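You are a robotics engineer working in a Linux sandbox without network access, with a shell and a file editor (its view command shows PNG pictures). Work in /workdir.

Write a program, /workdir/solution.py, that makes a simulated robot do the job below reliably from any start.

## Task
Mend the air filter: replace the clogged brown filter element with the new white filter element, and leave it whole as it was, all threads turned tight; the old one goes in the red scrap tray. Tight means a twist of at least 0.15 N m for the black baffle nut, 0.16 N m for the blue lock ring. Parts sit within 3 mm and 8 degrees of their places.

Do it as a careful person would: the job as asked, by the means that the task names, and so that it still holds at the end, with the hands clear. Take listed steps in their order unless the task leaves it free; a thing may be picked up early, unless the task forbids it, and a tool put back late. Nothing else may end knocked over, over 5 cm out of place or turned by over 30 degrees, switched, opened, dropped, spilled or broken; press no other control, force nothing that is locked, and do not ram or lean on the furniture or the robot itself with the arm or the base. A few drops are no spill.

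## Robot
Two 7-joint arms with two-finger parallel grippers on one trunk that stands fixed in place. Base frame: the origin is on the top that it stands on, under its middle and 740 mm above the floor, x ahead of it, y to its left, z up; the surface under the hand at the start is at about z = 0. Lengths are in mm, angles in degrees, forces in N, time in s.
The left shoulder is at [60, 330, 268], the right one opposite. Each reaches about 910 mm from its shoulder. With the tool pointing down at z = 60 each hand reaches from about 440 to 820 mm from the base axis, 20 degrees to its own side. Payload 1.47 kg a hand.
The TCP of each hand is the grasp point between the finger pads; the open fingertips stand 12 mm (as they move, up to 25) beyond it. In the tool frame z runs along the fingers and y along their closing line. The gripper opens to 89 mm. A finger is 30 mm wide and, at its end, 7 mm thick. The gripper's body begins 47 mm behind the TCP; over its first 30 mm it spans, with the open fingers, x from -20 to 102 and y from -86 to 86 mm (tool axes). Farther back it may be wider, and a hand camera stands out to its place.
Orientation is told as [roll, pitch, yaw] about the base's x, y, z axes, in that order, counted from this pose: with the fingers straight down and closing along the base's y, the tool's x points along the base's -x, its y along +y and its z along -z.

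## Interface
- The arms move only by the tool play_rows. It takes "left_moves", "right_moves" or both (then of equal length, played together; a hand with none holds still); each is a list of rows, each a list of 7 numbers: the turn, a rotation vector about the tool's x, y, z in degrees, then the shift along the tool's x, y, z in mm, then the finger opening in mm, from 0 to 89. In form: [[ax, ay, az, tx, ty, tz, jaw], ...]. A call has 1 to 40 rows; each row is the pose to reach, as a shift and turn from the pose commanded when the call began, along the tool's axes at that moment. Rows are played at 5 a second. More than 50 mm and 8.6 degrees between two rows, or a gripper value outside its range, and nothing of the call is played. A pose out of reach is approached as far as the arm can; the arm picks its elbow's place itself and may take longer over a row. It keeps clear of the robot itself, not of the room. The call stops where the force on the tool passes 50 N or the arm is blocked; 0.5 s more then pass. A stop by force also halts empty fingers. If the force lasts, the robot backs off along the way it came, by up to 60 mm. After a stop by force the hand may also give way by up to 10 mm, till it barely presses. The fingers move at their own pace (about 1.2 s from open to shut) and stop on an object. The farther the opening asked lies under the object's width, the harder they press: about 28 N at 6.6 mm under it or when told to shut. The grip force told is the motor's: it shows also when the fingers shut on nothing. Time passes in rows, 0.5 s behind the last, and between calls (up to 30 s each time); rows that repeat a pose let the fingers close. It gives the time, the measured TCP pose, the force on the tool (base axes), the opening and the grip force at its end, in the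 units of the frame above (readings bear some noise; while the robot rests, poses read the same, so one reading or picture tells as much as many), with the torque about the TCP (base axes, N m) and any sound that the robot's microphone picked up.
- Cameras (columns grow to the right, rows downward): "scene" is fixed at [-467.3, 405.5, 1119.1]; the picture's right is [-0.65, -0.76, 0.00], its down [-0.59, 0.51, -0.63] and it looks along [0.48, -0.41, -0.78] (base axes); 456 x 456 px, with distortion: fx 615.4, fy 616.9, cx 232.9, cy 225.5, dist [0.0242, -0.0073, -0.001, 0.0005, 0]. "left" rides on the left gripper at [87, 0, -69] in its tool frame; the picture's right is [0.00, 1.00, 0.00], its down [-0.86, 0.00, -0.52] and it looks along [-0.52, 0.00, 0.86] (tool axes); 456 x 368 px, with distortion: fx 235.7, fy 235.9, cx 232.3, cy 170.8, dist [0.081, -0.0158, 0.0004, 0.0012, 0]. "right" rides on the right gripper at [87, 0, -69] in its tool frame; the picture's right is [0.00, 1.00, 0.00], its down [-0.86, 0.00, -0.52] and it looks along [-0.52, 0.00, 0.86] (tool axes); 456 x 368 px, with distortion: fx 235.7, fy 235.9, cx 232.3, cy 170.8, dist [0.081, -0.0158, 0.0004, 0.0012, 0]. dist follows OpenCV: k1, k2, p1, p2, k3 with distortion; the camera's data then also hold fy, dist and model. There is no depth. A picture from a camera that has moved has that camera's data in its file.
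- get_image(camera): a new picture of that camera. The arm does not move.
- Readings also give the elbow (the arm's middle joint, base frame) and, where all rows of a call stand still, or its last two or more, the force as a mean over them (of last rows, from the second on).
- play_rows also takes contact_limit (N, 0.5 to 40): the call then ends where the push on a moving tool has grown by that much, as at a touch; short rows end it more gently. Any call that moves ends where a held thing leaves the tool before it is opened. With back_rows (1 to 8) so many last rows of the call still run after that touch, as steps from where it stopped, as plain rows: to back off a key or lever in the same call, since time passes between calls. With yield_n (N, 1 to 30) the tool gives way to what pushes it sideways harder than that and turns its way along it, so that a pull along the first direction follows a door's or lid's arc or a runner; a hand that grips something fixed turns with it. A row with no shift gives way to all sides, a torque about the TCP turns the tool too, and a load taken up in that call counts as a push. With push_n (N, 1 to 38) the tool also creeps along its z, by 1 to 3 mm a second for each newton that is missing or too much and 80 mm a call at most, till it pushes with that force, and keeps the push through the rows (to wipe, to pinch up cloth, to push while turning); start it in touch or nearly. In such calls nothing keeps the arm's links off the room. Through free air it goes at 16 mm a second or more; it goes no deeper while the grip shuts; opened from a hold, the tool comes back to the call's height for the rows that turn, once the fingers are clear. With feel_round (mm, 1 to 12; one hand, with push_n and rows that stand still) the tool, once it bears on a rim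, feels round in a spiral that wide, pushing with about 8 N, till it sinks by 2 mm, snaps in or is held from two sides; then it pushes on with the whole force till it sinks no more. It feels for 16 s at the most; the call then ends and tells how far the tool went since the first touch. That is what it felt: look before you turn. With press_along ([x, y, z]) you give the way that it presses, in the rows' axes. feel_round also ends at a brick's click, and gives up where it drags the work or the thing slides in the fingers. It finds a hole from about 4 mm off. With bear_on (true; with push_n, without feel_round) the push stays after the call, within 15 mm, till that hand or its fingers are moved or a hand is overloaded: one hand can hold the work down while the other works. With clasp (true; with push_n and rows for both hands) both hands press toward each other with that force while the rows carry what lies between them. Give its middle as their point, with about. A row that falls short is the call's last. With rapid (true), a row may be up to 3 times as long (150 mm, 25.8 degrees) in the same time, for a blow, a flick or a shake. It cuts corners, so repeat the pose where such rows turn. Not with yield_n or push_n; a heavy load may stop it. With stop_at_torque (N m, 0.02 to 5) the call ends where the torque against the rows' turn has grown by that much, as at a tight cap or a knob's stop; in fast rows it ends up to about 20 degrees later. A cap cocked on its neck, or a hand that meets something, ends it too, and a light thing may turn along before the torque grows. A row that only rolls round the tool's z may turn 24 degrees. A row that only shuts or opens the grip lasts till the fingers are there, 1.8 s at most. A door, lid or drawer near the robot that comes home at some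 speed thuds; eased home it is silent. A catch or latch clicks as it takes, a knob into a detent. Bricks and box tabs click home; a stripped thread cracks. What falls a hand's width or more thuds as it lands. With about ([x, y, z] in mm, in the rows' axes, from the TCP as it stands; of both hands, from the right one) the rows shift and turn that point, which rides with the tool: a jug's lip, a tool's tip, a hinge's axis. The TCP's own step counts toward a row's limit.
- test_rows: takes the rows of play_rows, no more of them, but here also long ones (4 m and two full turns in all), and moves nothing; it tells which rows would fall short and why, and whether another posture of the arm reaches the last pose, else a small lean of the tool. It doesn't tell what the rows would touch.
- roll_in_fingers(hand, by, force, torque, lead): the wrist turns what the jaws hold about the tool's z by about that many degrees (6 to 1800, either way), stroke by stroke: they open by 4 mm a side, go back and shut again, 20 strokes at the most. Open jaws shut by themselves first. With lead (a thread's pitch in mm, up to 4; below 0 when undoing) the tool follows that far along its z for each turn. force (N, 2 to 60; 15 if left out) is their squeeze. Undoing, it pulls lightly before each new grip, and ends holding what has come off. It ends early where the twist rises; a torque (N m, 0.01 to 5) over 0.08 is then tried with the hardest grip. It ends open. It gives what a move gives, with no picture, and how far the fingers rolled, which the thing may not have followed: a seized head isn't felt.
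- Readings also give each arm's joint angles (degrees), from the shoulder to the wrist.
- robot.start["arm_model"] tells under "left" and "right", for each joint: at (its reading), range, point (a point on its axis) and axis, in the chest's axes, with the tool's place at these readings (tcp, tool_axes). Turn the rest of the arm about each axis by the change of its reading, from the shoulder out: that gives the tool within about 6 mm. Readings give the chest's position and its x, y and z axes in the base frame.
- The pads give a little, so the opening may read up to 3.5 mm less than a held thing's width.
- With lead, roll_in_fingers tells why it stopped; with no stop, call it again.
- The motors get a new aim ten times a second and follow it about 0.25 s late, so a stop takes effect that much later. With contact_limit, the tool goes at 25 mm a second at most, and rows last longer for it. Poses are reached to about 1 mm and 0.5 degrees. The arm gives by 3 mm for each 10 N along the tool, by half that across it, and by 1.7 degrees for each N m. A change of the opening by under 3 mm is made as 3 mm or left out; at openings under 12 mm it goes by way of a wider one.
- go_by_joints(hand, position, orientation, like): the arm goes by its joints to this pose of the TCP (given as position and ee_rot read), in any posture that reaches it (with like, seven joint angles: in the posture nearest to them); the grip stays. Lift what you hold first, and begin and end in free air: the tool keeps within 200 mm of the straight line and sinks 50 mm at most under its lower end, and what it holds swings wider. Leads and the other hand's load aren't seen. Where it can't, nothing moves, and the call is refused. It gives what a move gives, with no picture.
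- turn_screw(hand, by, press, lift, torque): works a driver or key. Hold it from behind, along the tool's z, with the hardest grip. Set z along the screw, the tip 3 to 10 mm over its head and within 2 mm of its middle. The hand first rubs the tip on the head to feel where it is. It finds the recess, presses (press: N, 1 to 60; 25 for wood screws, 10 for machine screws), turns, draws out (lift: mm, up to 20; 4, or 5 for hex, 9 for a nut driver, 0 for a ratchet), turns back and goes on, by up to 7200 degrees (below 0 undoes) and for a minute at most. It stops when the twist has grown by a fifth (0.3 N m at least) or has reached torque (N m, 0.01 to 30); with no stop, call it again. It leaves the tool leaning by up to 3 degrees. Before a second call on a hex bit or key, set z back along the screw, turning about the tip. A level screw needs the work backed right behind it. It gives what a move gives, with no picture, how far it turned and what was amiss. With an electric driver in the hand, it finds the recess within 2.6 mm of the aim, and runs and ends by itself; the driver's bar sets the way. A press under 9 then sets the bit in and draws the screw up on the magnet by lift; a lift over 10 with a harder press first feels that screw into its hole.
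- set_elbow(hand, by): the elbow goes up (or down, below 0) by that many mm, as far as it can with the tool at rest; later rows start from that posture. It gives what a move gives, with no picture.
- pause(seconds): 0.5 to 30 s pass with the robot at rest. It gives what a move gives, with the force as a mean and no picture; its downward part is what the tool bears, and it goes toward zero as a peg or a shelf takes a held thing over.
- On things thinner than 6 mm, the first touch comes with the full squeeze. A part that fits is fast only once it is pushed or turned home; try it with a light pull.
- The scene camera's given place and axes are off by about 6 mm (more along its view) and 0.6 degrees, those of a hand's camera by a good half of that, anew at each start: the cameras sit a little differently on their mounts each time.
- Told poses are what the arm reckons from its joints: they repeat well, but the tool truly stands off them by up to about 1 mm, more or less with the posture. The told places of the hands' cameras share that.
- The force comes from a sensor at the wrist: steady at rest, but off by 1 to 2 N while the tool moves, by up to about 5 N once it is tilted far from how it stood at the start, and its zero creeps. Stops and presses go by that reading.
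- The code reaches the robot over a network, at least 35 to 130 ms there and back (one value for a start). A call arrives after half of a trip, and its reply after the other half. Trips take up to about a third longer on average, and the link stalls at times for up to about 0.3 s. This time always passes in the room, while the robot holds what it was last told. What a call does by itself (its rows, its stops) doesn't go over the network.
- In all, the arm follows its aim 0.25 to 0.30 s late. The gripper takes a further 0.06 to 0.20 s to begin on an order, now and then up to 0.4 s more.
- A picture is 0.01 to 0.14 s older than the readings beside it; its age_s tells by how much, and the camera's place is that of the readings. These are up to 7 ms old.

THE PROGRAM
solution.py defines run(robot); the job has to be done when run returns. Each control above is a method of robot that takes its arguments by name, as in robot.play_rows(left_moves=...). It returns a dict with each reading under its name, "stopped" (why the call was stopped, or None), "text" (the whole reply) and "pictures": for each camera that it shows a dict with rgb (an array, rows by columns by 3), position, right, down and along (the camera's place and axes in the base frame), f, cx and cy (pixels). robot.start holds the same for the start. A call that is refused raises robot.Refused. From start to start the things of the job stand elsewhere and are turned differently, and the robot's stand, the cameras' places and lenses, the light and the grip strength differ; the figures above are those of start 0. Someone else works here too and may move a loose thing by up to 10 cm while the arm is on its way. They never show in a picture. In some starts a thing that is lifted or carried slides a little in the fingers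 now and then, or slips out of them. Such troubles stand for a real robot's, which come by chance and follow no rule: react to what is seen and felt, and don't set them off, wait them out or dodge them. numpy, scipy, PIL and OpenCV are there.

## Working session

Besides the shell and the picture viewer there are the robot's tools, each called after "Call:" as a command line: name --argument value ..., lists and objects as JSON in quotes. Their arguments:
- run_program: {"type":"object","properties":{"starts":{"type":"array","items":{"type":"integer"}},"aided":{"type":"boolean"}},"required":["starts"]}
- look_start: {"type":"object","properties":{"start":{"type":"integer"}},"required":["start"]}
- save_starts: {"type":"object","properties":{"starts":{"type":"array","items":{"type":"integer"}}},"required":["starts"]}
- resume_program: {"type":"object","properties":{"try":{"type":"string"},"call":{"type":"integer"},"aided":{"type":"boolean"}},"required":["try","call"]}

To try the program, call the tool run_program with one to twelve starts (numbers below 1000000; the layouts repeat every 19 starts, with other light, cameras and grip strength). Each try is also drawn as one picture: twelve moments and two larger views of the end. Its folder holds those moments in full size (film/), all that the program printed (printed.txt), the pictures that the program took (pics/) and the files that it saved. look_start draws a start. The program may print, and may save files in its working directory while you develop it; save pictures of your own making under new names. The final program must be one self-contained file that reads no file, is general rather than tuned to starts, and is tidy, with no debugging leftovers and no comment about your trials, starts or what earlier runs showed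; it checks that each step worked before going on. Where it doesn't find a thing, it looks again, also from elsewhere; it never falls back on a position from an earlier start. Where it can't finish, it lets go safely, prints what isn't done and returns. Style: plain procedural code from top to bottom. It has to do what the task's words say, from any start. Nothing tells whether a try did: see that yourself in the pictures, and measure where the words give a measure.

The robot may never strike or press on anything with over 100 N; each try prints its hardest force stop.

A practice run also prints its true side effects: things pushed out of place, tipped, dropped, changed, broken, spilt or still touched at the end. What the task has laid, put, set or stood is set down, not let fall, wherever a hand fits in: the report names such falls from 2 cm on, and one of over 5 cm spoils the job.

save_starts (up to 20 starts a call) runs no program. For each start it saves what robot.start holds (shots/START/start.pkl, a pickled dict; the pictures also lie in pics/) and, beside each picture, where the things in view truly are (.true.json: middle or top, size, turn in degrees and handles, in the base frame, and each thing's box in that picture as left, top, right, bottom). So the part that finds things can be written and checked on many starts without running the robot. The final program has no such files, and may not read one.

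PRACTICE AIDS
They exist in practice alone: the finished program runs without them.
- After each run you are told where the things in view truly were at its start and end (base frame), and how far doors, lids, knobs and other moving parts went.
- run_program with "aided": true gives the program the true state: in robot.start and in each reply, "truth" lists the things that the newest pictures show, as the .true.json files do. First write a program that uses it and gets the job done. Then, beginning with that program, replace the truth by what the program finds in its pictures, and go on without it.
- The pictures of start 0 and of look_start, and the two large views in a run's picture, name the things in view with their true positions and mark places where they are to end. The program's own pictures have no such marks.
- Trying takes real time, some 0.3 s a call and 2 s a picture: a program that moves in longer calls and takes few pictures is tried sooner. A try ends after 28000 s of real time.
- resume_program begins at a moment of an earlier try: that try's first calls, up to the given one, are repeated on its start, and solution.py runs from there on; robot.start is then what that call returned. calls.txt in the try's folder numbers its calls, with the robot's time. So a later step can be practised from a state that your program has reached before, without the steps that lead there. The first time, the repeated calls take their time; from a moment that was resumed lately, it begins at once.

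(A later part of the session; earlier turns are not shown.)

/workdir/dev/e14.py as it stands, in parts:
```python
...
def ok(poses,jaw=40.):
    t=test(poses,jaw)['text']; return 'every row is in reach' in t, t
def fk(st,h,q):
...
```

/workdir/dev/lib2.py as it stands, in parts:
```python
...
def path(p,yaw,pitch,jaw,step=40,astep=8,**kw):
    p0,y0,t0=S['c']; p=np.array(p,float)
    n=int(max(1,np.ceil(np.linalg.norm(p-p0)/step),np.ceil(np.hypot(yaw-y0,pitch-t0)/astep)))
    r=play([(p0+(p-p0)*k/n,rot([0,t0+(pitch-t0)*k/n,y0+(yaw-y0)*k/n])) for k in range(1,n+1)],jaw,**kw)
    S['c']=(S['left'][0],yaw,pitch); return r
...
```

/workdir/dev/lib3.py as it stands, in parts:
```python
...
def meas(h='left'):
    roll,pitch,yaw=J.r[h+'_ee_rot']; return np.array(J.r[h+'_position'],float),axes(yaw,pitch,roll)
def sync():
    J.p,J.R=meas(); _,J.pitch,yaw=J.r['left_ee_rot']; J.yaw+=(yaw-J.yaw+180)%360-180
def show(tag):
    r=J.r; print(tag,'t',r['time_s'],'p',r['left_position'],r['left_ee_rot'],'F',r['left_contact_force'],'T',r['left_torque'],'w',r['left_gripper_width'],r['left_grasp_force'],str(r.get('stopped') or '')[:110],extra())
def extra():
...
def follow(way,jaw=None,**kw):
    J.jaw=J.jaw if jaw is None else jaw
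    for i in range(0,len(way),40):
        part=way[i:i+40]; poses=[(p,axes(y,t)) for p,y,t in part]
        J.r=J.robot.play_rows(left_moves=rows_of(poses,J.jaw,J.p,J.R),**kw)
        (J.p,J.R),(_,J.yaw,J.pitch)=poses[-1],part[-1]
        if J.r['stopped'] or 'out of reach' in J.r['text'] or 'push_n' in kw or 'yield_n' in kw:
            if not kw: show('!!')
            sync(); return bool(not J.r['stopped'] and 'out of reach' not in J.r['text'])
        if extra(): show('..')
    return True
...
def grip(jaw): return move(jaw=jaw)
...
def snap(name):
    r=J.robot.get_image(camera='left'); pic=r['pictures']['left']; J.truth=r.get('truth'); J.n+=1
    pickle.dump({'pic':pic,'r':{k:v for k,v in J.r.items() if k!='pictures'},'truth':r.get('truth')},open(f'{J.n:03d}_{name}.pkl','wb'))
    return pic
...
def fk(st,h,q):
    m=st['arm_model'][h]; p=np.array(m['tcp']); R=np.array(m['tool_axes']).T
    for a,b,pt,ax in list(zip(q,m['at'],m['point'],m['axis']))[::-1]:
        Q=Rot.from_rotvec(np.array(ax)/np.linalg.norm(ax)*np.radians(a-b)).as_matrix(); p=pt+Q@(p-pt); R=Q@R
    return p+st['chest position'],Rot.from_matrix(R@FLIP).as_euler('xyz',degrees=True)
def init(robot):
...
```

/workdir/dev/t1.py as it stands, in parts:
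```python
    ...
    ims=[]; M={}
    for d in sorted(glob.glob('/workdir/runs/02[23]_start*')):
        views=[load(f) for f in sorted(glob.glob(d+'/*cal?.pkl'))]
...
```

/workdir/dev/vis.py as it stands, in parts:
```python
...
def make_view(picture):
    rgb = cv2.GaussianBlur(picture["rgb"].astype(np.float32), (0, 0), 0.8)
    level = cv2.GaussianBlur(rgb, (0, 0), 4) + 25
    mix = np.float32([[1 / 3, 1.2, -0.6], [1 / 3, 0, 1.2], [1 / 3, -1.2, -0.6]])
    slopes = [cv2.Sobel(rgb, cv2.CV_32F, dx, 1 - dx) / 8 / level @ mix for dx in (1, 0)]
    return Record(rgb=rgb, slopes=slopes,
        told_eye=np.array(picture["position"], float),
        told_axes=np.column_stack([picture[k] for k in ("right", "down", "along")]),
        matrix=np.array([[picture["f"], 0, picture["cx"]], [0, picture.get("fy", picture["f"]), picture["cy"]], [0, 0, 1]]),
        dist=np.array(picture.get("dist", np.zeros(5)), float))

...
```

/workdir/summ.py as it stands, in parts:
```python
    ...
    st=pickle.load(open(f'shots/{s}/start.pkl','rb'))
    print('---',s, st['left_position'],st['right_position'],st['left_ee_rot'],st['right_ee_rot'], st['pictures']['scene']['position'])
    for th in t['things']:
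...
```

View /tmp/m.png

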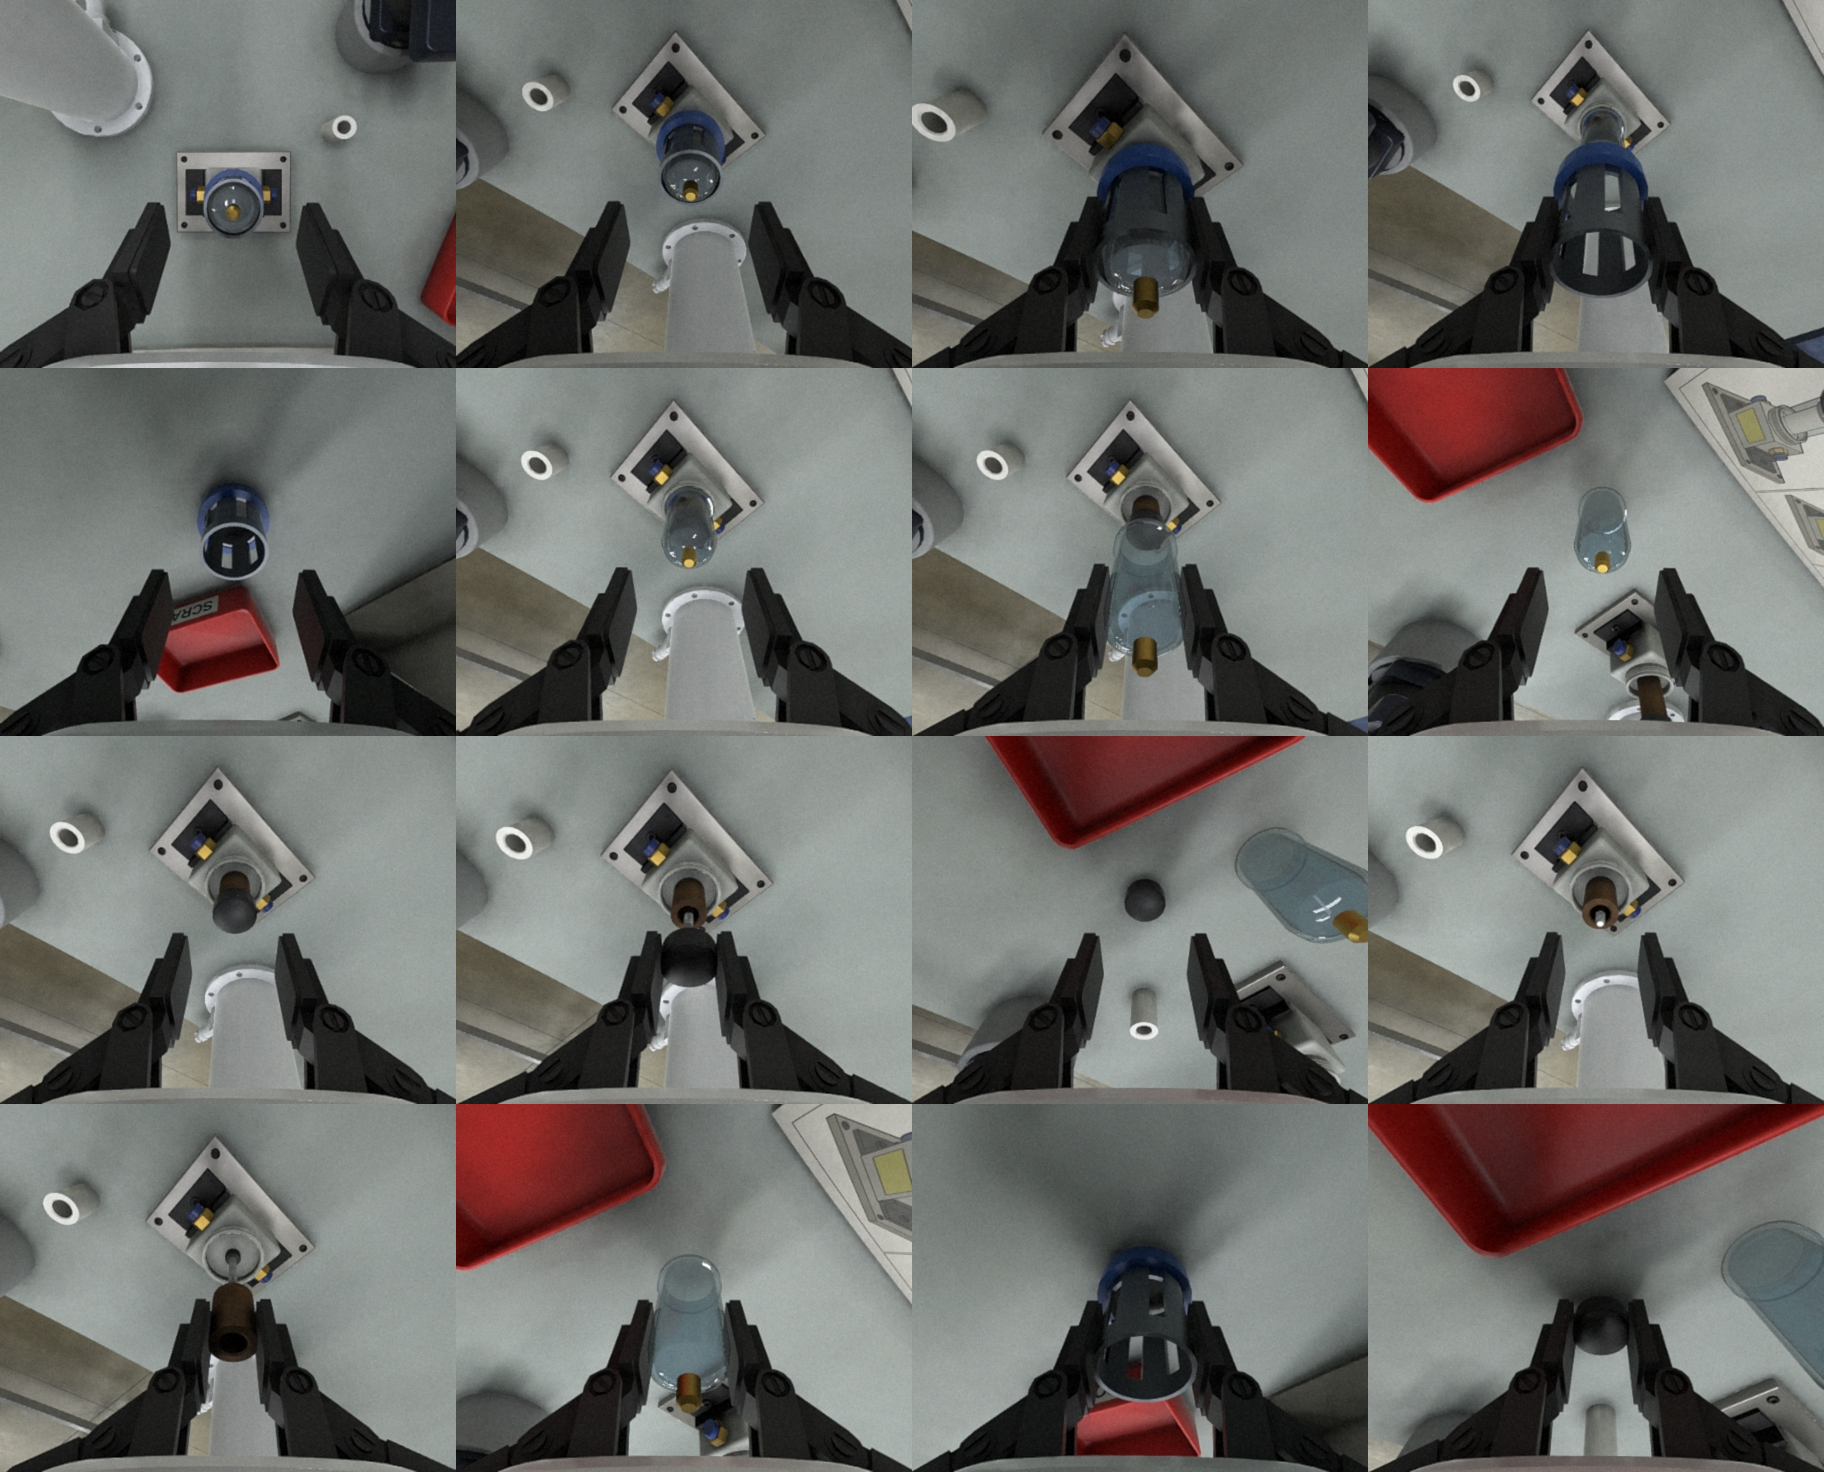

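```bash
cd /workdir; cat > dev/main.py <<'E'
"""Replaces the element of the air filter, with the left arm and its hand camera.

Lengths are in mm, angles in degrees, forces in N and torques in N m.
A pose is (x, y, z, yaw, pitch) of the left TCP. A part's foot is the middle of its lower end.
"""
from types import SimpleNamespace as Record

import cv2
import numpy as np
from scipy.optimize import least_squares
from scipy.spatial.transform import Rotation

UP = np.array([0.0, 0.0, 1.0])
FINGERS_DOWN = np.diag([-1.0, 1.0, -1.0])
ANY = 9.0

# The robot's own fixed bodies, as upright cylinders (x, y, radius, top).
ROBOT_BODIES = [(0, 0, 55, 900), (50, 0, 37, 145), (60, 330, 66, 900), (60, -330, 66, 400)]
RIGHT_ARM_AWAY = [-150, 15, 45, 110, 0, 50, 90]
WORK_YAW = 225
TURNING_PLACES = [(240, 0), (240, 100), (320, 150), (210, -90)]
SURVEY_POSES = [(300, -130, 380, 0, 30), (330, 130, 380, 0, 30), (300, 110, 330, 0, 0)]
FURTHER_POSES = [(330, -260, 400, 0, 25), (260, -60, 330, 40, 15), (380, 200, 380, 0, 10), (250, -150, 400, 225, 0)]
MAP_CELL = 4
MAP_POINTS = np.dstack([*np.mgrid[-100:700:MAP_CELL, -600:600:MAP_CELL], np.zeros((200, 300))])


def guard_section(hang):
    """Section of the bowl guard with the lock ring, which hangs that far below the guard's foot."""
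    return [(25.5, -hang), (29, -hang), (29, 16.3 - hang), (22.5, 16.3 - hang), (22.5, 58), (20.25, 58),
            (20.25, 0), (25.5, 0)]


# section: outline (radius, height); patch: (radius, height) of a circle that has the part's tone;
# tone: limits of brightness, warmth and greenness against the table; grip: TCP above the foot;
# width: opening that reads when it is held; seat: foot height in the filter; entry: highest foot
# height at which it can touch the filter on the way there.
ELEMENT_SECTION = [(7, 0), (12.4, 0), (12.4, 36), (7, 36)]
GUARD = Record(name="bowl guard with the lock ring", section=None, radius=29, height=58, patch=(26, 12),
               tone=((-ANY, -ANY, -0.3), (-0.05, -0.2, 0.1)), grip=51, width=44.5, seat=61, entry=146)
BOWL = Record(name="filter bowl", radius=21, height=86, patch=(2, 84),
              section=[(0, 0), (21, 0), (21, 6), (19.4, 6), (19.4, 62), (18.2, 66.5), (14.9, 70.4), (9.7, 73.3),
                       (5, 74.6), (5, 83), (3, 86), (0, 86)],
              tone=((-ANY, 0.25, 0.02), (ANY, ANY, 0.6)), grip=63, width=38.2, seat=52, entry=103)
NUT = Record(name="baffle nut", section=[(3, 0), (15, 0), (15, 12), (0, 14.5), (0, 10), (3, 10)], radius=15,
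             height=14.5, patch=(8, 13), tone=((-ANY, -0.2, -0.15), (-0.33, 0.18, 0.12)), grip=27.5, width=29.6,
             seat=94.2, entry=99)
OLD = Record(name="clogged element", section=ELEMENT_SECTION, radius=12.4, height=36, patch=(9.7, 36),
             tone=((-ANY, 0.14, -0.16), (-0.08, 0.9, 0.1)), grip=44, width=24.6, seat=52, entry=99)
NEW = Record(name="new element", section=ELEMENT_SECTION, radius=12.4, height=36, patch=(9.7, 36),
             tone=((0.1, -0.16, -0.1), (ANY, 0.16, 0.1)), grip=44, width=24.6, seat=52, entry=99)
TRAY_TONE = ((-ANY, 0.42, -ANY), (ANY, ANY, -0.22))
TRAY_SIZE, TRAY_RIM, TRAY_FLOOR = (100, 130), 35, 4

# How the hand works a thread: its pitch, the TCP's distance from the axis and height when the
# thread is tight, and the yaws between which it strokes.
RING_THREAD = Record(name="lock ring", pitch=30, offset=7.6, height=80.4, yaws=(-10, 70), lead=2.0, turns=2.0,
                     width=57.6, torque=0.3)
NUT_THREAD = Record(name="baffle nut", pitch=0, offset=0.0, height=115.5, yaws=(170, 262), lead=1.0, turns=6.2,
                    width=29.6, torque=0.25)

job = Record()


class Trouble(Exception):
    """A step did not work."""


# ------------------------------------------------------------------------------------------------ geometry

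def unit(vectors):
    return vectors / (np.linalg.norm(vectors, axis=-1, keepdims=True) + 1e-9)


def direction(azimuth):
    angle = np.radians(azimuth)
    return np.stack([np.cos(angle), np.sin(angle), 0 * angle], -1)


def circle(radius, count=12):
    return radius * direction(np.arange(count) * 360 / count)


def square_grid(reach, step):
    steps = np.arange(-reach, reach + step / 2, step)
    return np.array([(x, y, 0) for x in steps for y in steps], float)


def at(place, height):
    return np.array([place[0], place[1], height], float)


def apart(a, b):
    return np.linalg.norm(np.asarray(a)[..., :2] - np.asarray(b)[..., :2], axis=-1)


def tool_axes(yaw, pitch=0.0, roll=0.0):
    angles = np.stack(np.broadcast_arrays(roll, pitch, yaw), -1)
    return Rotation.from_euler("xyz", angles, degrees=True).as_matrix() @ FINGERS_DOWN


def pose_of(position, yaw, pitch=0.0):
    return np.array([*position, yaw, pitch], float)


def raised(pose, by):
    return pose + [0, 0, by, 0, 0]


def line(start, end, step=35.0, turn=7.5):
    """Poses from after start up to end, no more than a step and a turn apart."""
    change = end - start
    count = int(np.ceil(max(np.linalg.norm(change[:3]) / step, np.linalg.norm(change[3:]) / turn, 1)))
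    return start + change * np.arange(1, count + 1)[:, None] / count


# ------------------------------------------------------------------------------------------------ moving

def read_pose(hand="left"):
    roll, pitch, yaw = job.reply[hand + "_ee_rot"]
    return np.array(job.reply[hand + "_position"], float), tool_axes(yaw, pitch, roll)


def read_force():
    return np.array(job.reply["left_contact_force"], float)


def track(gain):
    """Draws the reckoning of the commanded pose, on which all rows build, towards the measured pose."""
    position, axes = read_pose()
    turn = Rotation.from_matrix(job.axes.T @ axes).as_rotvec()
    job.position = job.position + gain * (position - job.position)
    job.axes = job.axes @ Rotation.from_rotvec(gain * turn).as_matrix()


def adopt_measured_pose():
    job.position, job.axes = read_pose()
    _, pitch, yaw = job.reply["left_ee_rot"]
    job.pose = pose_of(job.position, job.pose[3] + (yaw - job.pose[3] + 180) % 360 - 180, pitch)


def make_rows(way, position, axes, jaw):
    turns = Rotation.from_matrix(axes.T @ tool_axes(way[:, 3], way[:, 4])).as_rotvec(degrees=True)
    return np.column_stack([turns, (way[:, :3] - position) @ axes, np.full(len(way), jaw)]).tolist()


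def in_reach(way):
    some = way[np.unique(np.linspace(0, len(way) - 1, 40).astype(int))]
    reply = job.robot.test_rows(left_moves=make_rows(some, job.position, job.axes, job.jaw))
    return "every row is in reach" in reply["text"]


def follow(way, **limits):
    """Plays the poses. Returns True if one of the given limits ended the way early."""
    for first in range(0, len(way), 40):
        rows = way[first:first + 40]
        job.reply = job.robot.play_rows(left_moves=make_rows(rows, job.position, job.axes, job.jaw), **limits)
        stopped = job.reply["stopped"] or ("out of reach" if "out of reach" in job.reply["text"] else None)
        if stopped:
            adopt_measured_pose()
        else:
            job.pose, job.position, job.axes = rows[-1], rows[-1, :3], tool_axes(*rows[-1, 3:])
        if job.held and (job.reply["left_gripper_width"] < job.held.part.width - 4
                         or job.reply["left_grasp_force"] < 3):
            part, job.held = job.held.part, None
            job.places[part.name] = None
            job.last_known[part.name] = job.position
            raise Trouble(f"the {part.name} slipped out of the fingers")
        if stopped and (not limits or stopped == "out of reach"):
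            raise Trouble(f"the arm was stopped ({stopped})")
        if stopped:
            return True
    return False


def move(pose, step=35.0):
    """Goes straight to the pose through free air."""
    follow(line(job.pose, pose, step))
    track(1.0 if np.linalg.norm(read_pose()[0] - job.position) > 1.3 else 0.3)


def feel(pose, step, limit):
    """Goes straight towards the pose. Returns True if it touched something on the way."""
    return follow(line(job.pose, pose, step), contact_limit=limit)


def set_jaw(opening):
    job.jaw = float(opening)
    follow(job.pose[None])


def squeeze(width):
    """Shuts the fingers on a thing of that width. Returns whether they found it."""
    set_jaw(width - 7.5)
    return abs(job.reply["left_gripper_width"] - width) < 2.5 and job.reply["left_grasp_force"] > 8


def put_right_arm_away():
    """Swings the right arm out to its own side, where it neither hides nor hinders anything."""
    position, axes = read_pose("right")
    roll, pitch, yaw = job.reply["right_ee_rot"]
    way = line(pose_of(position, yaw, pitch), pose_of((330, -560, 450), yaw, pitch))
    job.reply = job.robot.play_rows(right_moves=make_rows(way, position, axes, 89.0))
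    model = job.robot.start["arm_model"]["right"]
    position, axes = np.array(model["tcp"]), np.array(model["tool_axes"]).T
    for goal, reading, point, axis in list(zip(RIGHT_ARM_AWAY, model["at"], model["point"], model["axis"]))[::-1]:
        turn = Rotation.from_rotvec(unit(np.array(axis)) * (goal - reading), degrees=True).as_matrix()
        position, axes = point + turn @ (position - point), turn @ axes
    position = position + job.robot.start["chest position"]
    orientation = Rotation.from_matrix(axes @ FINGERS_DOWN).as_euler("xyz", degrees=True)
    job.reply = job.robot.go_by_joints(hand="right", position=position.tolist(), orientation=orientation.tolist(),
                                       like=RIGHT_ARM_AWAY)
    if np.linalg.norm(read_pose("right")[0] - position) > 40:
        raise Trouble("the right arm did not get out of the way")


# ------------------------------------------------------------------------------------------------ keeping clear

def on_filter(part):
    place = job.places.get(part.name)
    return place is not None and job.axis is not None and apart(place, job.axis) < 8


def filter_top():
    return max([99] + [part.seat + part.height for part in (GUARD, BOWL, NUT) if on_filter(part)])


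def obstacles(without=None):
    """The known things as upright cylinders (x, y, radius, top)."""
    things = list(ROBOT_BODIES)
    if job.axis is not None and not (without and on_filter(without)):
        things += [(*job.axis[:2], 30, 70), (*job.axis[:2], 22, filter_top()), (*job.axis[:2], 58, 48)]
    if job.tray is not None and without is not OLD:
        things.append((*job.tray[:2], 76, TRAY_RIM))
    for part in (GUARD, BOWL, NUT, OLD, NEW):
        place = job.places.get(part.name)
        if place is not None and part is not without and not on_filter(part):
            things.append((*place[:2], part.radius, place[2] + part.height))
    return np.array(things, float)


def clearance(poses, jaw, without=None):
    """For each pose, the least gap between the hand and the known things or the mapped clutter."""
    half = jaw / 2
    balls = np.array([(0, side * (half + out), z, radius) for side in (-1, 1)
                      for out, z, radius in ((3, 10, 15), (10, -15, 17), (22, -55, 22))]
                     + [(0, -18, -105, 38), (0, 18, -105, 38), (0, 0, -160, 48), (0, 0, -230, 55),
                        (55, 0, -100, 25), (88, 0, -80, 32)])
    centres = poses[:, None, :3] + balls[:, :3] @ tool_axes(poses[:, 3], poses[:, 4]).transpose(0, 2, 1)
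    things = obstacles(without)
    gaps = np.maximum(apart(centres[:, :, None], things) - things[:, 2], centres[..., 2:] - things[:, 3]).min(2)
    clutter = room_at(centres) + 0.15 * centres[..., 2] + 1000 * (centres[..., 2] > 320)
    return (np.minimum(gaps, clutter) - balls[:, 3]).min(1)


def room_at(points):
    """Distance along the table to the nearest clutter that is none of the job's things."""
    cells = np.round((points[..., :2] - MAP_POINTS[0, 0, :2]) / MAP_CELL).astype(int)
    cells = np.clip(cells, 0, np.array(job.room.shape) - 1)
    return job.room[cells[..., 0], cells[..., 1]]


def travel(goal):
    """Goes to the pose over the top of everything, by a place with room to turn where that is needed."""
    hanging = max(30, job.held.part.grip + (8 if job.held.part is GUARD else 0)) if job.held else 30
    height = max(filter_top() + 12 + hanging, job.pose[2], goal[2])
    start, end = raised(job.pose, height - job.pose[2]), raised(goal, height - goal[2])
    routes = [[start, end]] + [[start, pose_of(at(place, height), *start[3:]), pose_of(at(place, height), *end[3:]), end]
                               for place in TURNING_PLACES]
    ways = [np.vstack([line(a, b) for a, b in zip(route, route[1:])]) for route in routes]
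    ways.sort(key=lambda way: len(way) + np.maximum(20 - clearance(way, job.jaw), 0).sum())
    if height > job.pose[2] + 1:
        move(start, 20)
    way = next((way for way in ways if in_reach(way)), None)
    if way is None:
        raise Trouble(f"there is no way to {np.round(goal)}")
    follow(way)
    move(goal, 20)


# ------------------------------------------------------------------------------------------------ pictures

def look():
    """Takes a picture with the left hand's camera and prepares it."""
    picture = job.robot.get_image(camera="left")["pictures"]["left"]
    view = make_view(picture)
    view.position, view.tool = read_pose()
    return mount_view(view, job.mount)


def make_view(picture):
    rgb = cv2.GaussianBlur(picture["rgb"].astype(np.float32), (0, 0), 0.8)
    level = cv2.GaussianBlur(rgb, (0, 0), 4) + 25
    mix = np.float32([[1 / 3, 1.2, -0.6], [1 / 3, 0, 1.2], [1 / 3, -1.2, -0.6]])
    slopes = [cv2.Sobel(rgb, cv2.CV_32F, dx, 1 - dx) / 8 / level @ mix for dx in (1, 0)]
    bare = bare_table(slopes, rgb)
    return Record(slopes=slopes, bare=bare, tones=tones_against(rgb, bare),
                  told_eye=np.array(picture["position"], float),
                  told_axes=np.column_stack([picture[key] for key in ("right", "down", "along")]),
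                  matrix=np.array([[picture["f"], 0, picture["cx"]],
                                   [0, picture.get("fy", picture["f"]), picture["cy"]], [0, 0, 1]]),
                  dist=np.array(picture.get("dist", np.zeros(5)), float))


def bare_table(slopes, rgb):
    """Mask of the bare table: the largest smooth stretch that reaches into the picture's upper half."""
    slope = np.linalg.norm(cv2.GaussianBlur(np.dstack(slopes), (0, 0), 1.0), axis=2)
    smooth = (slope < max(0.011, 2.5 * np.median(slope))).astype(np.uint8)
    _, labels = cv2.connectedComponents(cv2.erode(smooth, cv2.getStructuringElement(cv2.MORPH_ELLIPSE, (9, 9))))
    upper = slice(len(labels) // 2)
    sizes = np.bincount(labels[upper].ravel(), weights=rgb[upper].min(2).ravel(), minlength=2)
    table = (labels == 1 + sizes[1:].argmax()).astype(np.uint8)
    return cv2.dilate(table, cv2.getStructuringElement(cv2.MORPH_ELLIPSE, (13, 13))).astype(np.float32)


def tones_against(rgb, bare):
    """Brightness, warmth and greenness against the table nearby, which cancels light and colour cast."""
    weight = cv2.GaussianBlur(bare, (0, 0), 20)[..., None]
    usual = np.median(rgb[bare > 0] if bare.any() else rgb[:, 0], 0)
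    table = (cv2.GaussianBlur(rgb * bare[..., None], (0, 0), 20) + 0.01 * usual) / (weight + 0.01)
    mix = np.float32([[1 / 3, 1, -0.5], [1 / 3, 0, 1], [1 / 3, -1, -0.5]])
    return np.log((rgb + 10) / (table + 10)) @ mix


def tone_mask(view, tone):
    return ((view.tones > tone[0]) & (view.tones < tone[1])).all(2).astype(np.float32)


def mount_view(view, mount):
    """Corrects the camera's told place by the shift and turn that it has on its mount."""
    view.eye = view.told_eye + view.told_axes @ mount[:3]
    view.axes = view.told_axes @ Rotation.from_rotvec(mount[3:], degrees=True).as_matrix()
    return view


def project(view, points):
    local = (points - view.eye) @ view.axes
    x, y = np.moveaxis(np.clip(local[..., :2] / np.maximum(local[..., 2:], 1), -1.3, 1.3), -1, 0)
    k1, k2, p1, p2, k3 = view.dist
    r2 = x * x + y * y
    gain = 1 + r2 * (k1 + r2 * (k2 + r2 * k3))
    bent = np.stack([x * gain + 2 * p1 * x * y + p2 * (r2 + 2 * x * x),
                     y * gain + 2 * p2 * x * y + p1 * (r2 + 2 * y * y)], -1)
    return bent * np.diag(view.matrix)[:2] + view.matrix[:2, 2]


def back_project(view, pixels, height):
    flat = cv2.undistortPoints(np.reshape(pixels, (-1, 1, 2)).astype(float), view.matrix, view.dist)[:, 0]
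    rays = np.column_stack([flat, np.ones(len(flat))]) @ view.axes.T
    points = view.eye + rays * ((height - view.eye[2]) / np.minimum(rays[:, 2:], -0.05))
    return points.reshape(np.shape(pixels)[:-1] + (3,))


def sample(image, pixels):
    flat = pixels.reshape(-1, pixels.shape[-2], 2).astype(np.float32)
    return cv2.remap(image, flat, None, cv2.INTER_LINEAR, borderValue=0).reshape(pixels.shape[:-1] + image.shape[2:])


# ------------------------------------------------------------------------------------------------ fitting outlines

def outline(section, foot, axis, eye):
    """Points and tangents of the edges that a round part shows to the eye."""
    eye = eye - foot + [0.01, 0.02, 0.03]
    side = unit(eye - axis * (eye @ axis))
    frame = np.array([side, np.cross(axis, side), axis])
    eye = frame @ eye
    corners = np.array(section, float)
    runs = np.roll(corners, -1, 0) - corners
    normals = unit(runs)[:, ::-1] * [1, -1]
    points, tangents = [], []
    for (r, z), run, normal, before in zip(corners, runs, normals, np.roll(normals, 1, 0)):
        cos, sin, _ = circle(1, int(12 + 2.4 * r)).T
        facing = [n[0] * (eye[0] * cos - r) + n[1] * (eye[2] - z) > 0 for n in (normal, before)]
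        rim = (facing[0] | facing[1] if normal @ before < 0.5 else facing[0] ^ facing[1]) & (r > 0)
        points.append(np.column_stack([r * cos, r * sin, z + 0 * cos])[rim])
        tangents.append(np.column_stack([-sin, cos, 0 * cos])[rim])
        cos = (r - normal[1] * (eye[2] - z) / max(normal[0], 1e-6)) / eye[0]
        if normal[0] > 0 and abs(cos) < 1:
            count = int(np.hypot(*run) / 2.5) + 1
            radii, heights = ([r, z] + run * (np.arange(count)[:, None] + 0.5) / count).T
            for sin in np.sqrt(1 - cos * cos) * np.array([-1, 1]):
                points.append(np.column_stack([radii * cos, radii * sin, heights]))
                tangents.append(np.tile(unit(np.array([run[0] * cos, run[0] * sin, run[1]])), (count, 1)))
    points, tangents = np.vstack(points), np.vstack(tangents)
    solid = cv2.fillPoly(np.zeros((700, 200), np.uint8), [np.int32(np.round(corners * 5 + [0, 100]))], 1)
    solid = cv2.erode(solid, np.ones((3, 3), np.uint8))
    rays = points + unit(eye - points) * np.arange(1.0, 90.0)[:, None, None]
    hidden = sample(solid, np.dstack([np.hypot(rays[..., 0], rays[..., 1]) * 5, rays[..., 2] * 5 + 100])).any(0)
    return points[~hidden] @ frame + foot, tangents[~hidden] @ frame


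def image_normals(view, points, tangents):
    step = unit(project(view, points + 0.3 * tangents) - project(view, points))
    return step[..., ::-1] * [1, -1]


def edge_strength(view, pixels, normals):
    """How much the picture changes across and along an expected edge."""
    slope_x, slope_y = (sample(slope, pixels) for slope in view.slopes)
    nx, ny = normals[..., :1], normals[..., 1:]
    return (np.linalg.norm(slope_x * nx + slope_y * ny, axis=-1), np.linalg.norm(slope_x * ny - slope_y * nx, axis=-1))


def edge_score(view, points, tangents, shifts=np.zeros((1, 3))):
    """For each shift of an outline, from 0 to 1, how well it lies on the picture's edges."""
    across, along = edge_strength(view, project(view, points + shifts[:, None]), image_normals(view, points, tangents))
    clean = np.maximum(across - along, 0)
    return (clean / (clean + 0.025)).mean(1)


def match_edges(view, points, tangents, reach=2.0):
    """For each outline point the nearby edge of the picture: its pixel, its normal and a weight."""
    pixels, normals = project(view, points), image_normals(view, points, tangents)
    steps = np.arange(-reach, reach + 0.01, 0.25)
    across, along = edge_strength(view, pixels + steps[:, None, None] * normals, normals)
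    best, top = across.argmax(0), across.max(0)
    crest = np.maximum(across - 0.8 * top, 0)
    offsets = steps @ crest / (crest.sum(0) + 1e-9)
    clean = np.maximum(top - along[best, np.arange(len(best))], 0)
    weights = clean / (clean + 0.03) * (best > 0) * (best < len(steps) - 1)
    return pixels + offsets[:, None] * normals, normals, weights


def edge_errors(view, points, match):
    pixels, normals, weights = match
    return ((project(view, points) - pixels) * normals).sum(1) * weights


def fit_outline(view, section, foot, axis, shifts, turns=()):
    """Fits a part to the picture. It may move along the shifts and turn about the turns (rotation vectors),
    each as long as is likely. Returns its foot, its axis and the edge score."""
    shifts, turns = np.reshape(shifts, (-1, 3)), np.reshape(turns, (-1, 3))
    points, tangents = outline(section, foot, axis, view.eye)

    def placed(amounts):
        turn = Rotation.from_rotvec(amounts[len(shifts):] @ turns, degrees=True).as_matrix()
        return (points - foot) @ turn.T + foot + amounts[:len(shifts)] @ shifts, tangents @ turn.T, turn

    amounts = np.zeros(len(shifts) + len(turns))
    for reach in (3.0, 2.0, 1.75):
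        match = match_edges(view, *placed(amounts)[:2], reach)
        amounts = least_squares(lambda a: np.append(edge_errors(view, placed(a)[0], match), 0.5 * a), amounts,
                                loss="soft_l1", f_scale=0.4).x
    points, tangents, turn = placed(amounts)
    return foot + amounts[:len(shifts)] @ shifts, turn @ axis, edge_score(view, points, tangents)[0]


def best_shift(view, section, foot, axis, shifts):
    """The foot, shifted to where the outline lies best."""
    return foot + shifts[edge_score(view, *outline(section, foot, axis, view.eye), shifts).argmax()]


def section_of(part, height):
    """The part's section when its foot is that high: the lock ring hangs down as far as it can."""
    if part is not GUARD:
        return part.section
    return guard_section(np.clip(height, 0, 4 if job.ring_loose and abs(height - GUARD.seat) < 4 else 8))


# ------------------------------------------------------------------------------------------------ finding things

def spot_part(view, part, floor, near=None, within=np.inf, apron=None):
    """The foot of the part where it stands upright at that height in the picture, or None.
    With an apron, there has to be bare table at that distance from it."""
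    radius, height = part.patch
    rows, columns = view.bare.shape
    centres = back_project(view, np.dstack(np.meshgrid(np.arange(0, columns, 2), np.arange(0, rows, 2))), floor + height)
    mask = tone_mask(view, part.tone)
    inner, outer = (sample(mask, project(view, centres + circle(r)[:, None, None])).mean(0)
                    for r in (radius, 1.3 * radius + 9))
    colour = cv2.GaussianBlur(inner - outer, (0, 0), 0.7)
    peaks = (colour > 0.2) & (colour >= cv2.dilate(colour, np.ones((7, 7), np.uint8)))
    if near is not None:
        peaks &= apart(centres, near) < within
    feet = centres[peaks][np.argsort(-colour[peaks])] - height * UP
    if apron:
        feet = [foot for foot in feet if sample(view.bare, project(view, at(foot, 0) + circle(apron, 24))).mean() > 0.25]
    section, best, best_score = section_of(part, floor), None, 0.42
    for foot in feet[:6]:
        foot = best_shift(view, section, foot, UP, square_grid(7, 1))
        foot, _, score = fit_outline(view, section, foot, UP, 3 * np.eye(3)[:2])
        if score > best_score:
            best, best_score = foot, score
    return best


def spot_tray(view):
    """The middle of the tray's floor, or None unless the picture shows its whole rim."""
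    mask = cv2.morphologyEx(tone_mask(view, TRAY_TONE).astype(np.uint8), cv2.MORPH_CLOSE, np.ones((5, 5), np.uint8))
    for contour in cv2.findContours(mask, cv2.RETR_EXTERNAL, cv2.CHAIN_APPROX_NONE)[0]:
        middle, size, _ = cv2.minAreaRect(back_project(view, contour[:, 0], TRAY_RIM)[:, :2].astype(np.float32))
        excess = np.sort(size) - TRAY_SIZE
        if excess.min() > -10 and excess.max() < 28:
            return at(middle, TRAY_FLOOR)
    return None


def map_clutter(views):
    """Maps the distance to whatever stands on the table besides the robot and the job's things."""
    free = np.any([sample(view.bare, project(view, MAP_POINTS)) > 0.5 for view in views], 0)
    known = [(job.axis, 105), (job.tray, 100), (job.places[NEW.name], 45)] + [(body, 120) for body in ROBOT_BODIES]
    for place, radius in known:
        free |= apart(MAP_POINTS, place) < radius
    free |= MAP_POINTS[..., 0] < 110
    free = cv2.morphologyEx(free.astype(np.uint8), cv2.MORPH_CLOSE, np.ones((3, 3), np.uint8))
    job.room = MAP_CELL * (cv2.distanceTransform(free, cv2.DIST_L2, 5) - cv2.distanceTransform(1 - free, cv2.DIST_L2, 5))


def survey():
    """Looks over the table from high up till it has found the filter, the new element and the tray."""
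    views = []
    for pose in SURVEY_POSES + FURTHER_POSES:
        travel(np.array(pose, float))
        view = look()
        views.append(view)
        if job.axis is None:
            job.axis = spot_part(view, GUARD, GUARD.seat, apron=90)
        if job.places[NEW.name] is None:
            job.places[NEW.name] = spot_part(view, NEW, 0, apron=32)
        if job.tray is None:
            job.tray = spot_tray(view)
        missing = [name for name, place in (("filter", job.axis), (NEW.name, job.places[NEW.name]), ("tray", job.tray))
                   if place is None]
        if not missing and len(views) >= len(SURVEY_POSES):
            map_clutter(views)
            set_filter_axis(job.axis)
            return
    raise Trouble("I cannot find the " + " or the ".join(missing))


def set_filter_axis(place):
    job.axis = at(place, 0)
    for part in (GUARD, BOWL, NUT, OLD):
        job.places[part.name] = at(place, part.seat)


def calibrate():
    """Looks at the filter from all round, and fits its axis together with the camera's error on its mount."""
    section, foot = guard_section(8), at(job.axis, GUARD.seat)
    views, matches = [], []
    for pose in ((0, 0, 200, 262, 0), (0, 0, 172, WORK_YAW, 0), (0, 0, 200, 180, 0), (40, 40, 230, 100, 0),
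                 (40, 0, 185, 60, 30), (40, 0, 230, 0, 30)):
        travel(pose + pose_of(job.axis, 0))
        view = look()
        seen = best_shift(view, section, foot, UP, square_grid(16, 1))
        points, tangents = outline(section, seen, UP, view.eye)
        views.append(view)
        matches.append((points - seen, match_edges(view, points, tangents)))

    def errors(guess):
        misses = [edge_errors(mount_view(view, guess[:6]), points + foot + [*guess[6:], 0], match)
                  for view, (points, match) in zip(views, matches)]
        return np.concatenate([guess[:3] / 8, guess[3:6] / 0.8, *misses])

    guess = np.zeros(8)
    for _ in range(3):
        guess = least_squares(errors, guess, loss="soft_l1", f_scale=0.4).x
        seen = foot + [*guess[6:], 0]
        outlines = [outline(section, seen, UP, mount_view(view, guess[:6]).eye) for view in views]
        matches = [(points - seen, match_edges(view, points, tangents, 1.75))
                   for view, (points, tangents) in zip(views, outlines)]
    if np.median([edge_score(view, *edges)[0] for view, edges in zip(views, outlines)]) < 0.5:
        raise Trouble("the close views of the filter do not agree")
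    job.mount = guess[:6]
    set_filter_axis(seen)


def overlook(place, height):
    """A pose at that height from which the place shows in the clear upper part of the picture."""
    poses = np.array([pose_of(at(place, height) + 0.15 * height * direction(yaw), yaw) for yaw in range(0, 270, 15)])
    cost = np.maximum(25 - clearance(poses, job.jaw), 0) + 0.03 * abs(poses[:, 3] - job.pose[3])
    return next((pose for pose in poses[np.argsort(cost)] if in_reach(line(job.pose, pose))), poses[cost.argmin()])


def search(spot, near):
    """Looks from above the place, and then from further off, till spot(view) finds its thing."""
    for pose in [None] + SURVEY_POSES + FURTHER_POSES:
        travel(overlook(near, 250) if pose is None else np.array(pose, float))
        place = spot(look())
        if place is not None:
            return place
    return None


# ------------------------------------------------------------------------------------------------ taking parts

def holding_pose(foot, yaw):
    """The pose in which the held part stands upright with its foot there."""
    return pose_of(foot - tool_axes(yaw, job.held.pitch) @ job.held.foot, yaw, job.held.pitch)


def held_foot():
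    position, axes = read_pose()
    return position + axes @ job.held.foot


def opening_for(part):
    return max(part.width + 20, 2 * part.radius + 10)


def grip_pose(part, foot):
    """The pose for taking the part there that leaves the hand enough room."""
    if on_filter(part):
        return pose_of(foot + part.grip * UP, WORK_YAW)
    poses = np.array([pose_of(foot + (part.grip - 12) * UP - 12 * tool_axes(yaw, pitch)[:, 2], yaw, pitch)
                      for yaw in range(0, 270, 15) for pitch in ((0,) if part is NUT else (0, -15, -25))])
    gaps = np.min([clearance(raised(poses, up), opening_for(part), part) for up in (0, 30, 60)], 0)
    cost = np.maximum(20 - gaps, 0) + 0.02 * abs(poses[:, 3] - WORK_YAW) + 0.3 * abs(poses[:, 4])
    for pose in poses[np.argsort(cost)][:12]:
        if in_reach(np.vstack([line(job.pose, raised(pose, 150)), pose])):
            return pose
    raise Trouble(f"the hand cannot reach the {part.name}")


def find_again(part):
    near = job.last_known[part.name]
    place = search(lambda view: spot_part(view, part, 0, near, 400, apron=part.radius + 20), near)
    if place is None:
        raise Trouble(f"I cannot find the {part.name}")
    job.places[part.name] = place


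def hover_over(part):
    """Brings the open hand over the part and sees that it is there. Returns the pose for the grip."""
    for _ in range(5):
        if job.places[part.name] is None:
            find_again(part)
        foot = job.last_known[part.name] = job.places[part.name]
        pose = grip_pose(part, foot)
        above = raised(pose, part.height + 42 - part.grip)
        travel(raised(above, 25)) if apart(job.pose, above) > 25 or abs(job.pose[3] - above[3]) > 1 else None
        set_jaw(opening_for(part))
        move(above, 15)
        if on_filter(part):
            return pose
        seen = job.places[part.name] = spot_part(look(), part, foot[2], foot, 130)
        if seen is not None and apart(seen, foot) < 8:
            return pose + pose_of(seen - foot, 0)
    raise Trouble(f"the {part.name} does not stay where I see it")


def pick_up(part):
    pose = hover_over(part)
    foot = job.places[part.name]
    move(raised(pose, job.pose[2] - pose[2] - 5))
    if feel(pose, 5, 5) or not squeeze(part.width):
        set_jaw(opening_for(part))
        move(raised(job.pose, 60), 15)
        raise Trouble(f"the fingers did not get hold of the {part.name}")
    position, axes = read_pose()
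    job.held = Record(part=part, foot=(foot - position) @ axes * [1, 0, 1], pitch=pose[4])
    see_grip()
    seated = on_filter(part)
    job.places[part.name] = None
    if seated:
        job.seats[part.seat, part.height] = held_foot()
    if feel(raised(pose, (part.entry - part.seat if seated else 10) + 5), 5, 12):
        raise Trouble(f"the {part.name} does not come off")


def see_grip():
    """Measures in a picture how the held part sits between the fingers."""
    view, held = look(), job.held
    foot, axis = view.position + view.tool @ held.foot, view.tool @ tool_axes(0, held.pitch).T @ UP
    section = section_of(held.part, foot[2])
    x, y, z = view.tool.T
    start = best_shift(view, section, foot, axis, square_grid(6, 0.5) @ [x, z, y])
    foot, axis, score = fit_outline(view, section, start, axis, [2 * x, y, 2 * z], [3 * y])
    axis = axis @ view.tool
    return (foot - view.position) @ view.tool, np.degrees(np.arctan2(axis[0], -axis[2])), score


# ------------------------------------------------------------------------------------------------ placing parts

def let_go():
    """Opens the fingers and draws them up off the part. Returns where its foot was."""
    part, foot = job.held.part, held_foot()
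    job.held = None
    job.places[part.name] = job.last_known[part.name] = foot
    set_jaw(opening_for(part))
    move(raised(job.pose, part.height + 42 - part.grip), 10)
    return foot


def lower_onto(floor, yaw):
    """Lowers the held part till it stands on the floor point."""
    move(holding_pose(floor + 14 * UP, yaw), 15)
    see_grip()
    touched = feel(holding_pose(floor - 8 * UP, yaw), 1.5, 3)
    if not touched or held_foot()[2] > floor[2] + 9:
        move(raised(job.pose, 30), 10)
        raise Trouble(f"the {job.held.part.name} did not come down where I expected")


def free_spot(part):
    """A pose for standing the held part on bare table near the filter, clear of the work still to come."""
    feet = np.array([(x, y, 0) for x in range(140, 480, 15) for y in range(-130, 330, 15)], float)
    things = obstacles()
    gaps = np.minimum((apart(feet[:, None], things) - things[:, 2]).min(1), room_at(feet)) - part.radius
    cost = 0.1 * apart(feet, job.axis) + 2 * np.maximum(45 - gaps, 0) + np.maximum(230 - apart(feet, (60, 330)), 0)
    for place, distance in ((job.axis, 150), (job.tray, 140), (job.places[NEW.name], 130)):
        if place is not None:
            cost += np.maximum(distance - apart(feet, place), 0) * part.height / 60
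    poses = np.vstack([holding_pose(np.zeros(3), yaw) + np.pad(feet, ((0, 0), (0, 2))) for yaw in (WORK_YAW, 265, 180)])
    cost = np.tile(cost, 3) + 2 * np.maximum(25 - clearance(poses, opening_for(part)), 0) + 0.1 * abs(poses[:, 3] - WORK_YAW)
    best = cost.argmin()
    return feet[best % len(feet)], poses[best, 3]


def set_aside(part):
    foot, yaw = free_spot(part)
    travel(holding_pose(foot + 100 * UP, yaw))
    lower_onto(foot, yaw)
    let_go()
    seen = job.places[part.name] = spot_part(look(), part, 0, foot, 130)
    if seen is None:
        raise Trouble(f"the {part.name} does not stand where I put it")


def put_in_tray(part):
    job.tray = search(spot_tray, job.tray)
    if job.tray is None:
        raise Trouble("I cannot find the tray")
    poses = np.array([holding_pose(job.tray, yaw) for yaw in range(0, 270, 15)])
    cost = np.maximum(25 - clearance(poses, opening_for(part), part), 0) + 0.02 * abs(poses[:, 3] - job.pose[3])
    yaw = poses[cost.argmin(), 3]
    travel(holding_pose(job.tray + 60 * UP, yaw))
    lower_onto(job.tray, yaw)
    let_go()
    look()


def insert(part):
    """Lowers the held part into its seat. Each time it bears on a rim, the place of the touch and the
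    sideways push tell more about where the way in lies."""
    seat = at(job.seats[part.seat, part.height], part.seat)
    travel(holding_pose(at(seat, part.entry + 12), WORK_YAW))
    see_grip()
    offsets = square_grid(5, 0.25)
    belief = 1 / (1 + (offsets ** 2).sum(1) / 1.5) ** 2
    lets_in = apart(offsets[:, None], offsets) < 0.9
    for _ in range(14):
        aim = seat + offsets[(lets_in @ belief).argmax()]
        move(holding_pose(at(aim, held_foot()[2] - 1), WORK_YAW))
        rest = read_force()
        feel(holding_pose(aim - 5 * UP, WORK_YAW), 1.2, 3)
        foot, push = held_foot(), (read_force() - rest) * [1, 1, 0]
        if foot[2] < part.seat + 1.2:
            let_go()
            look()
            return
        towards = offsets - (at(foot, part.seat) - seat)
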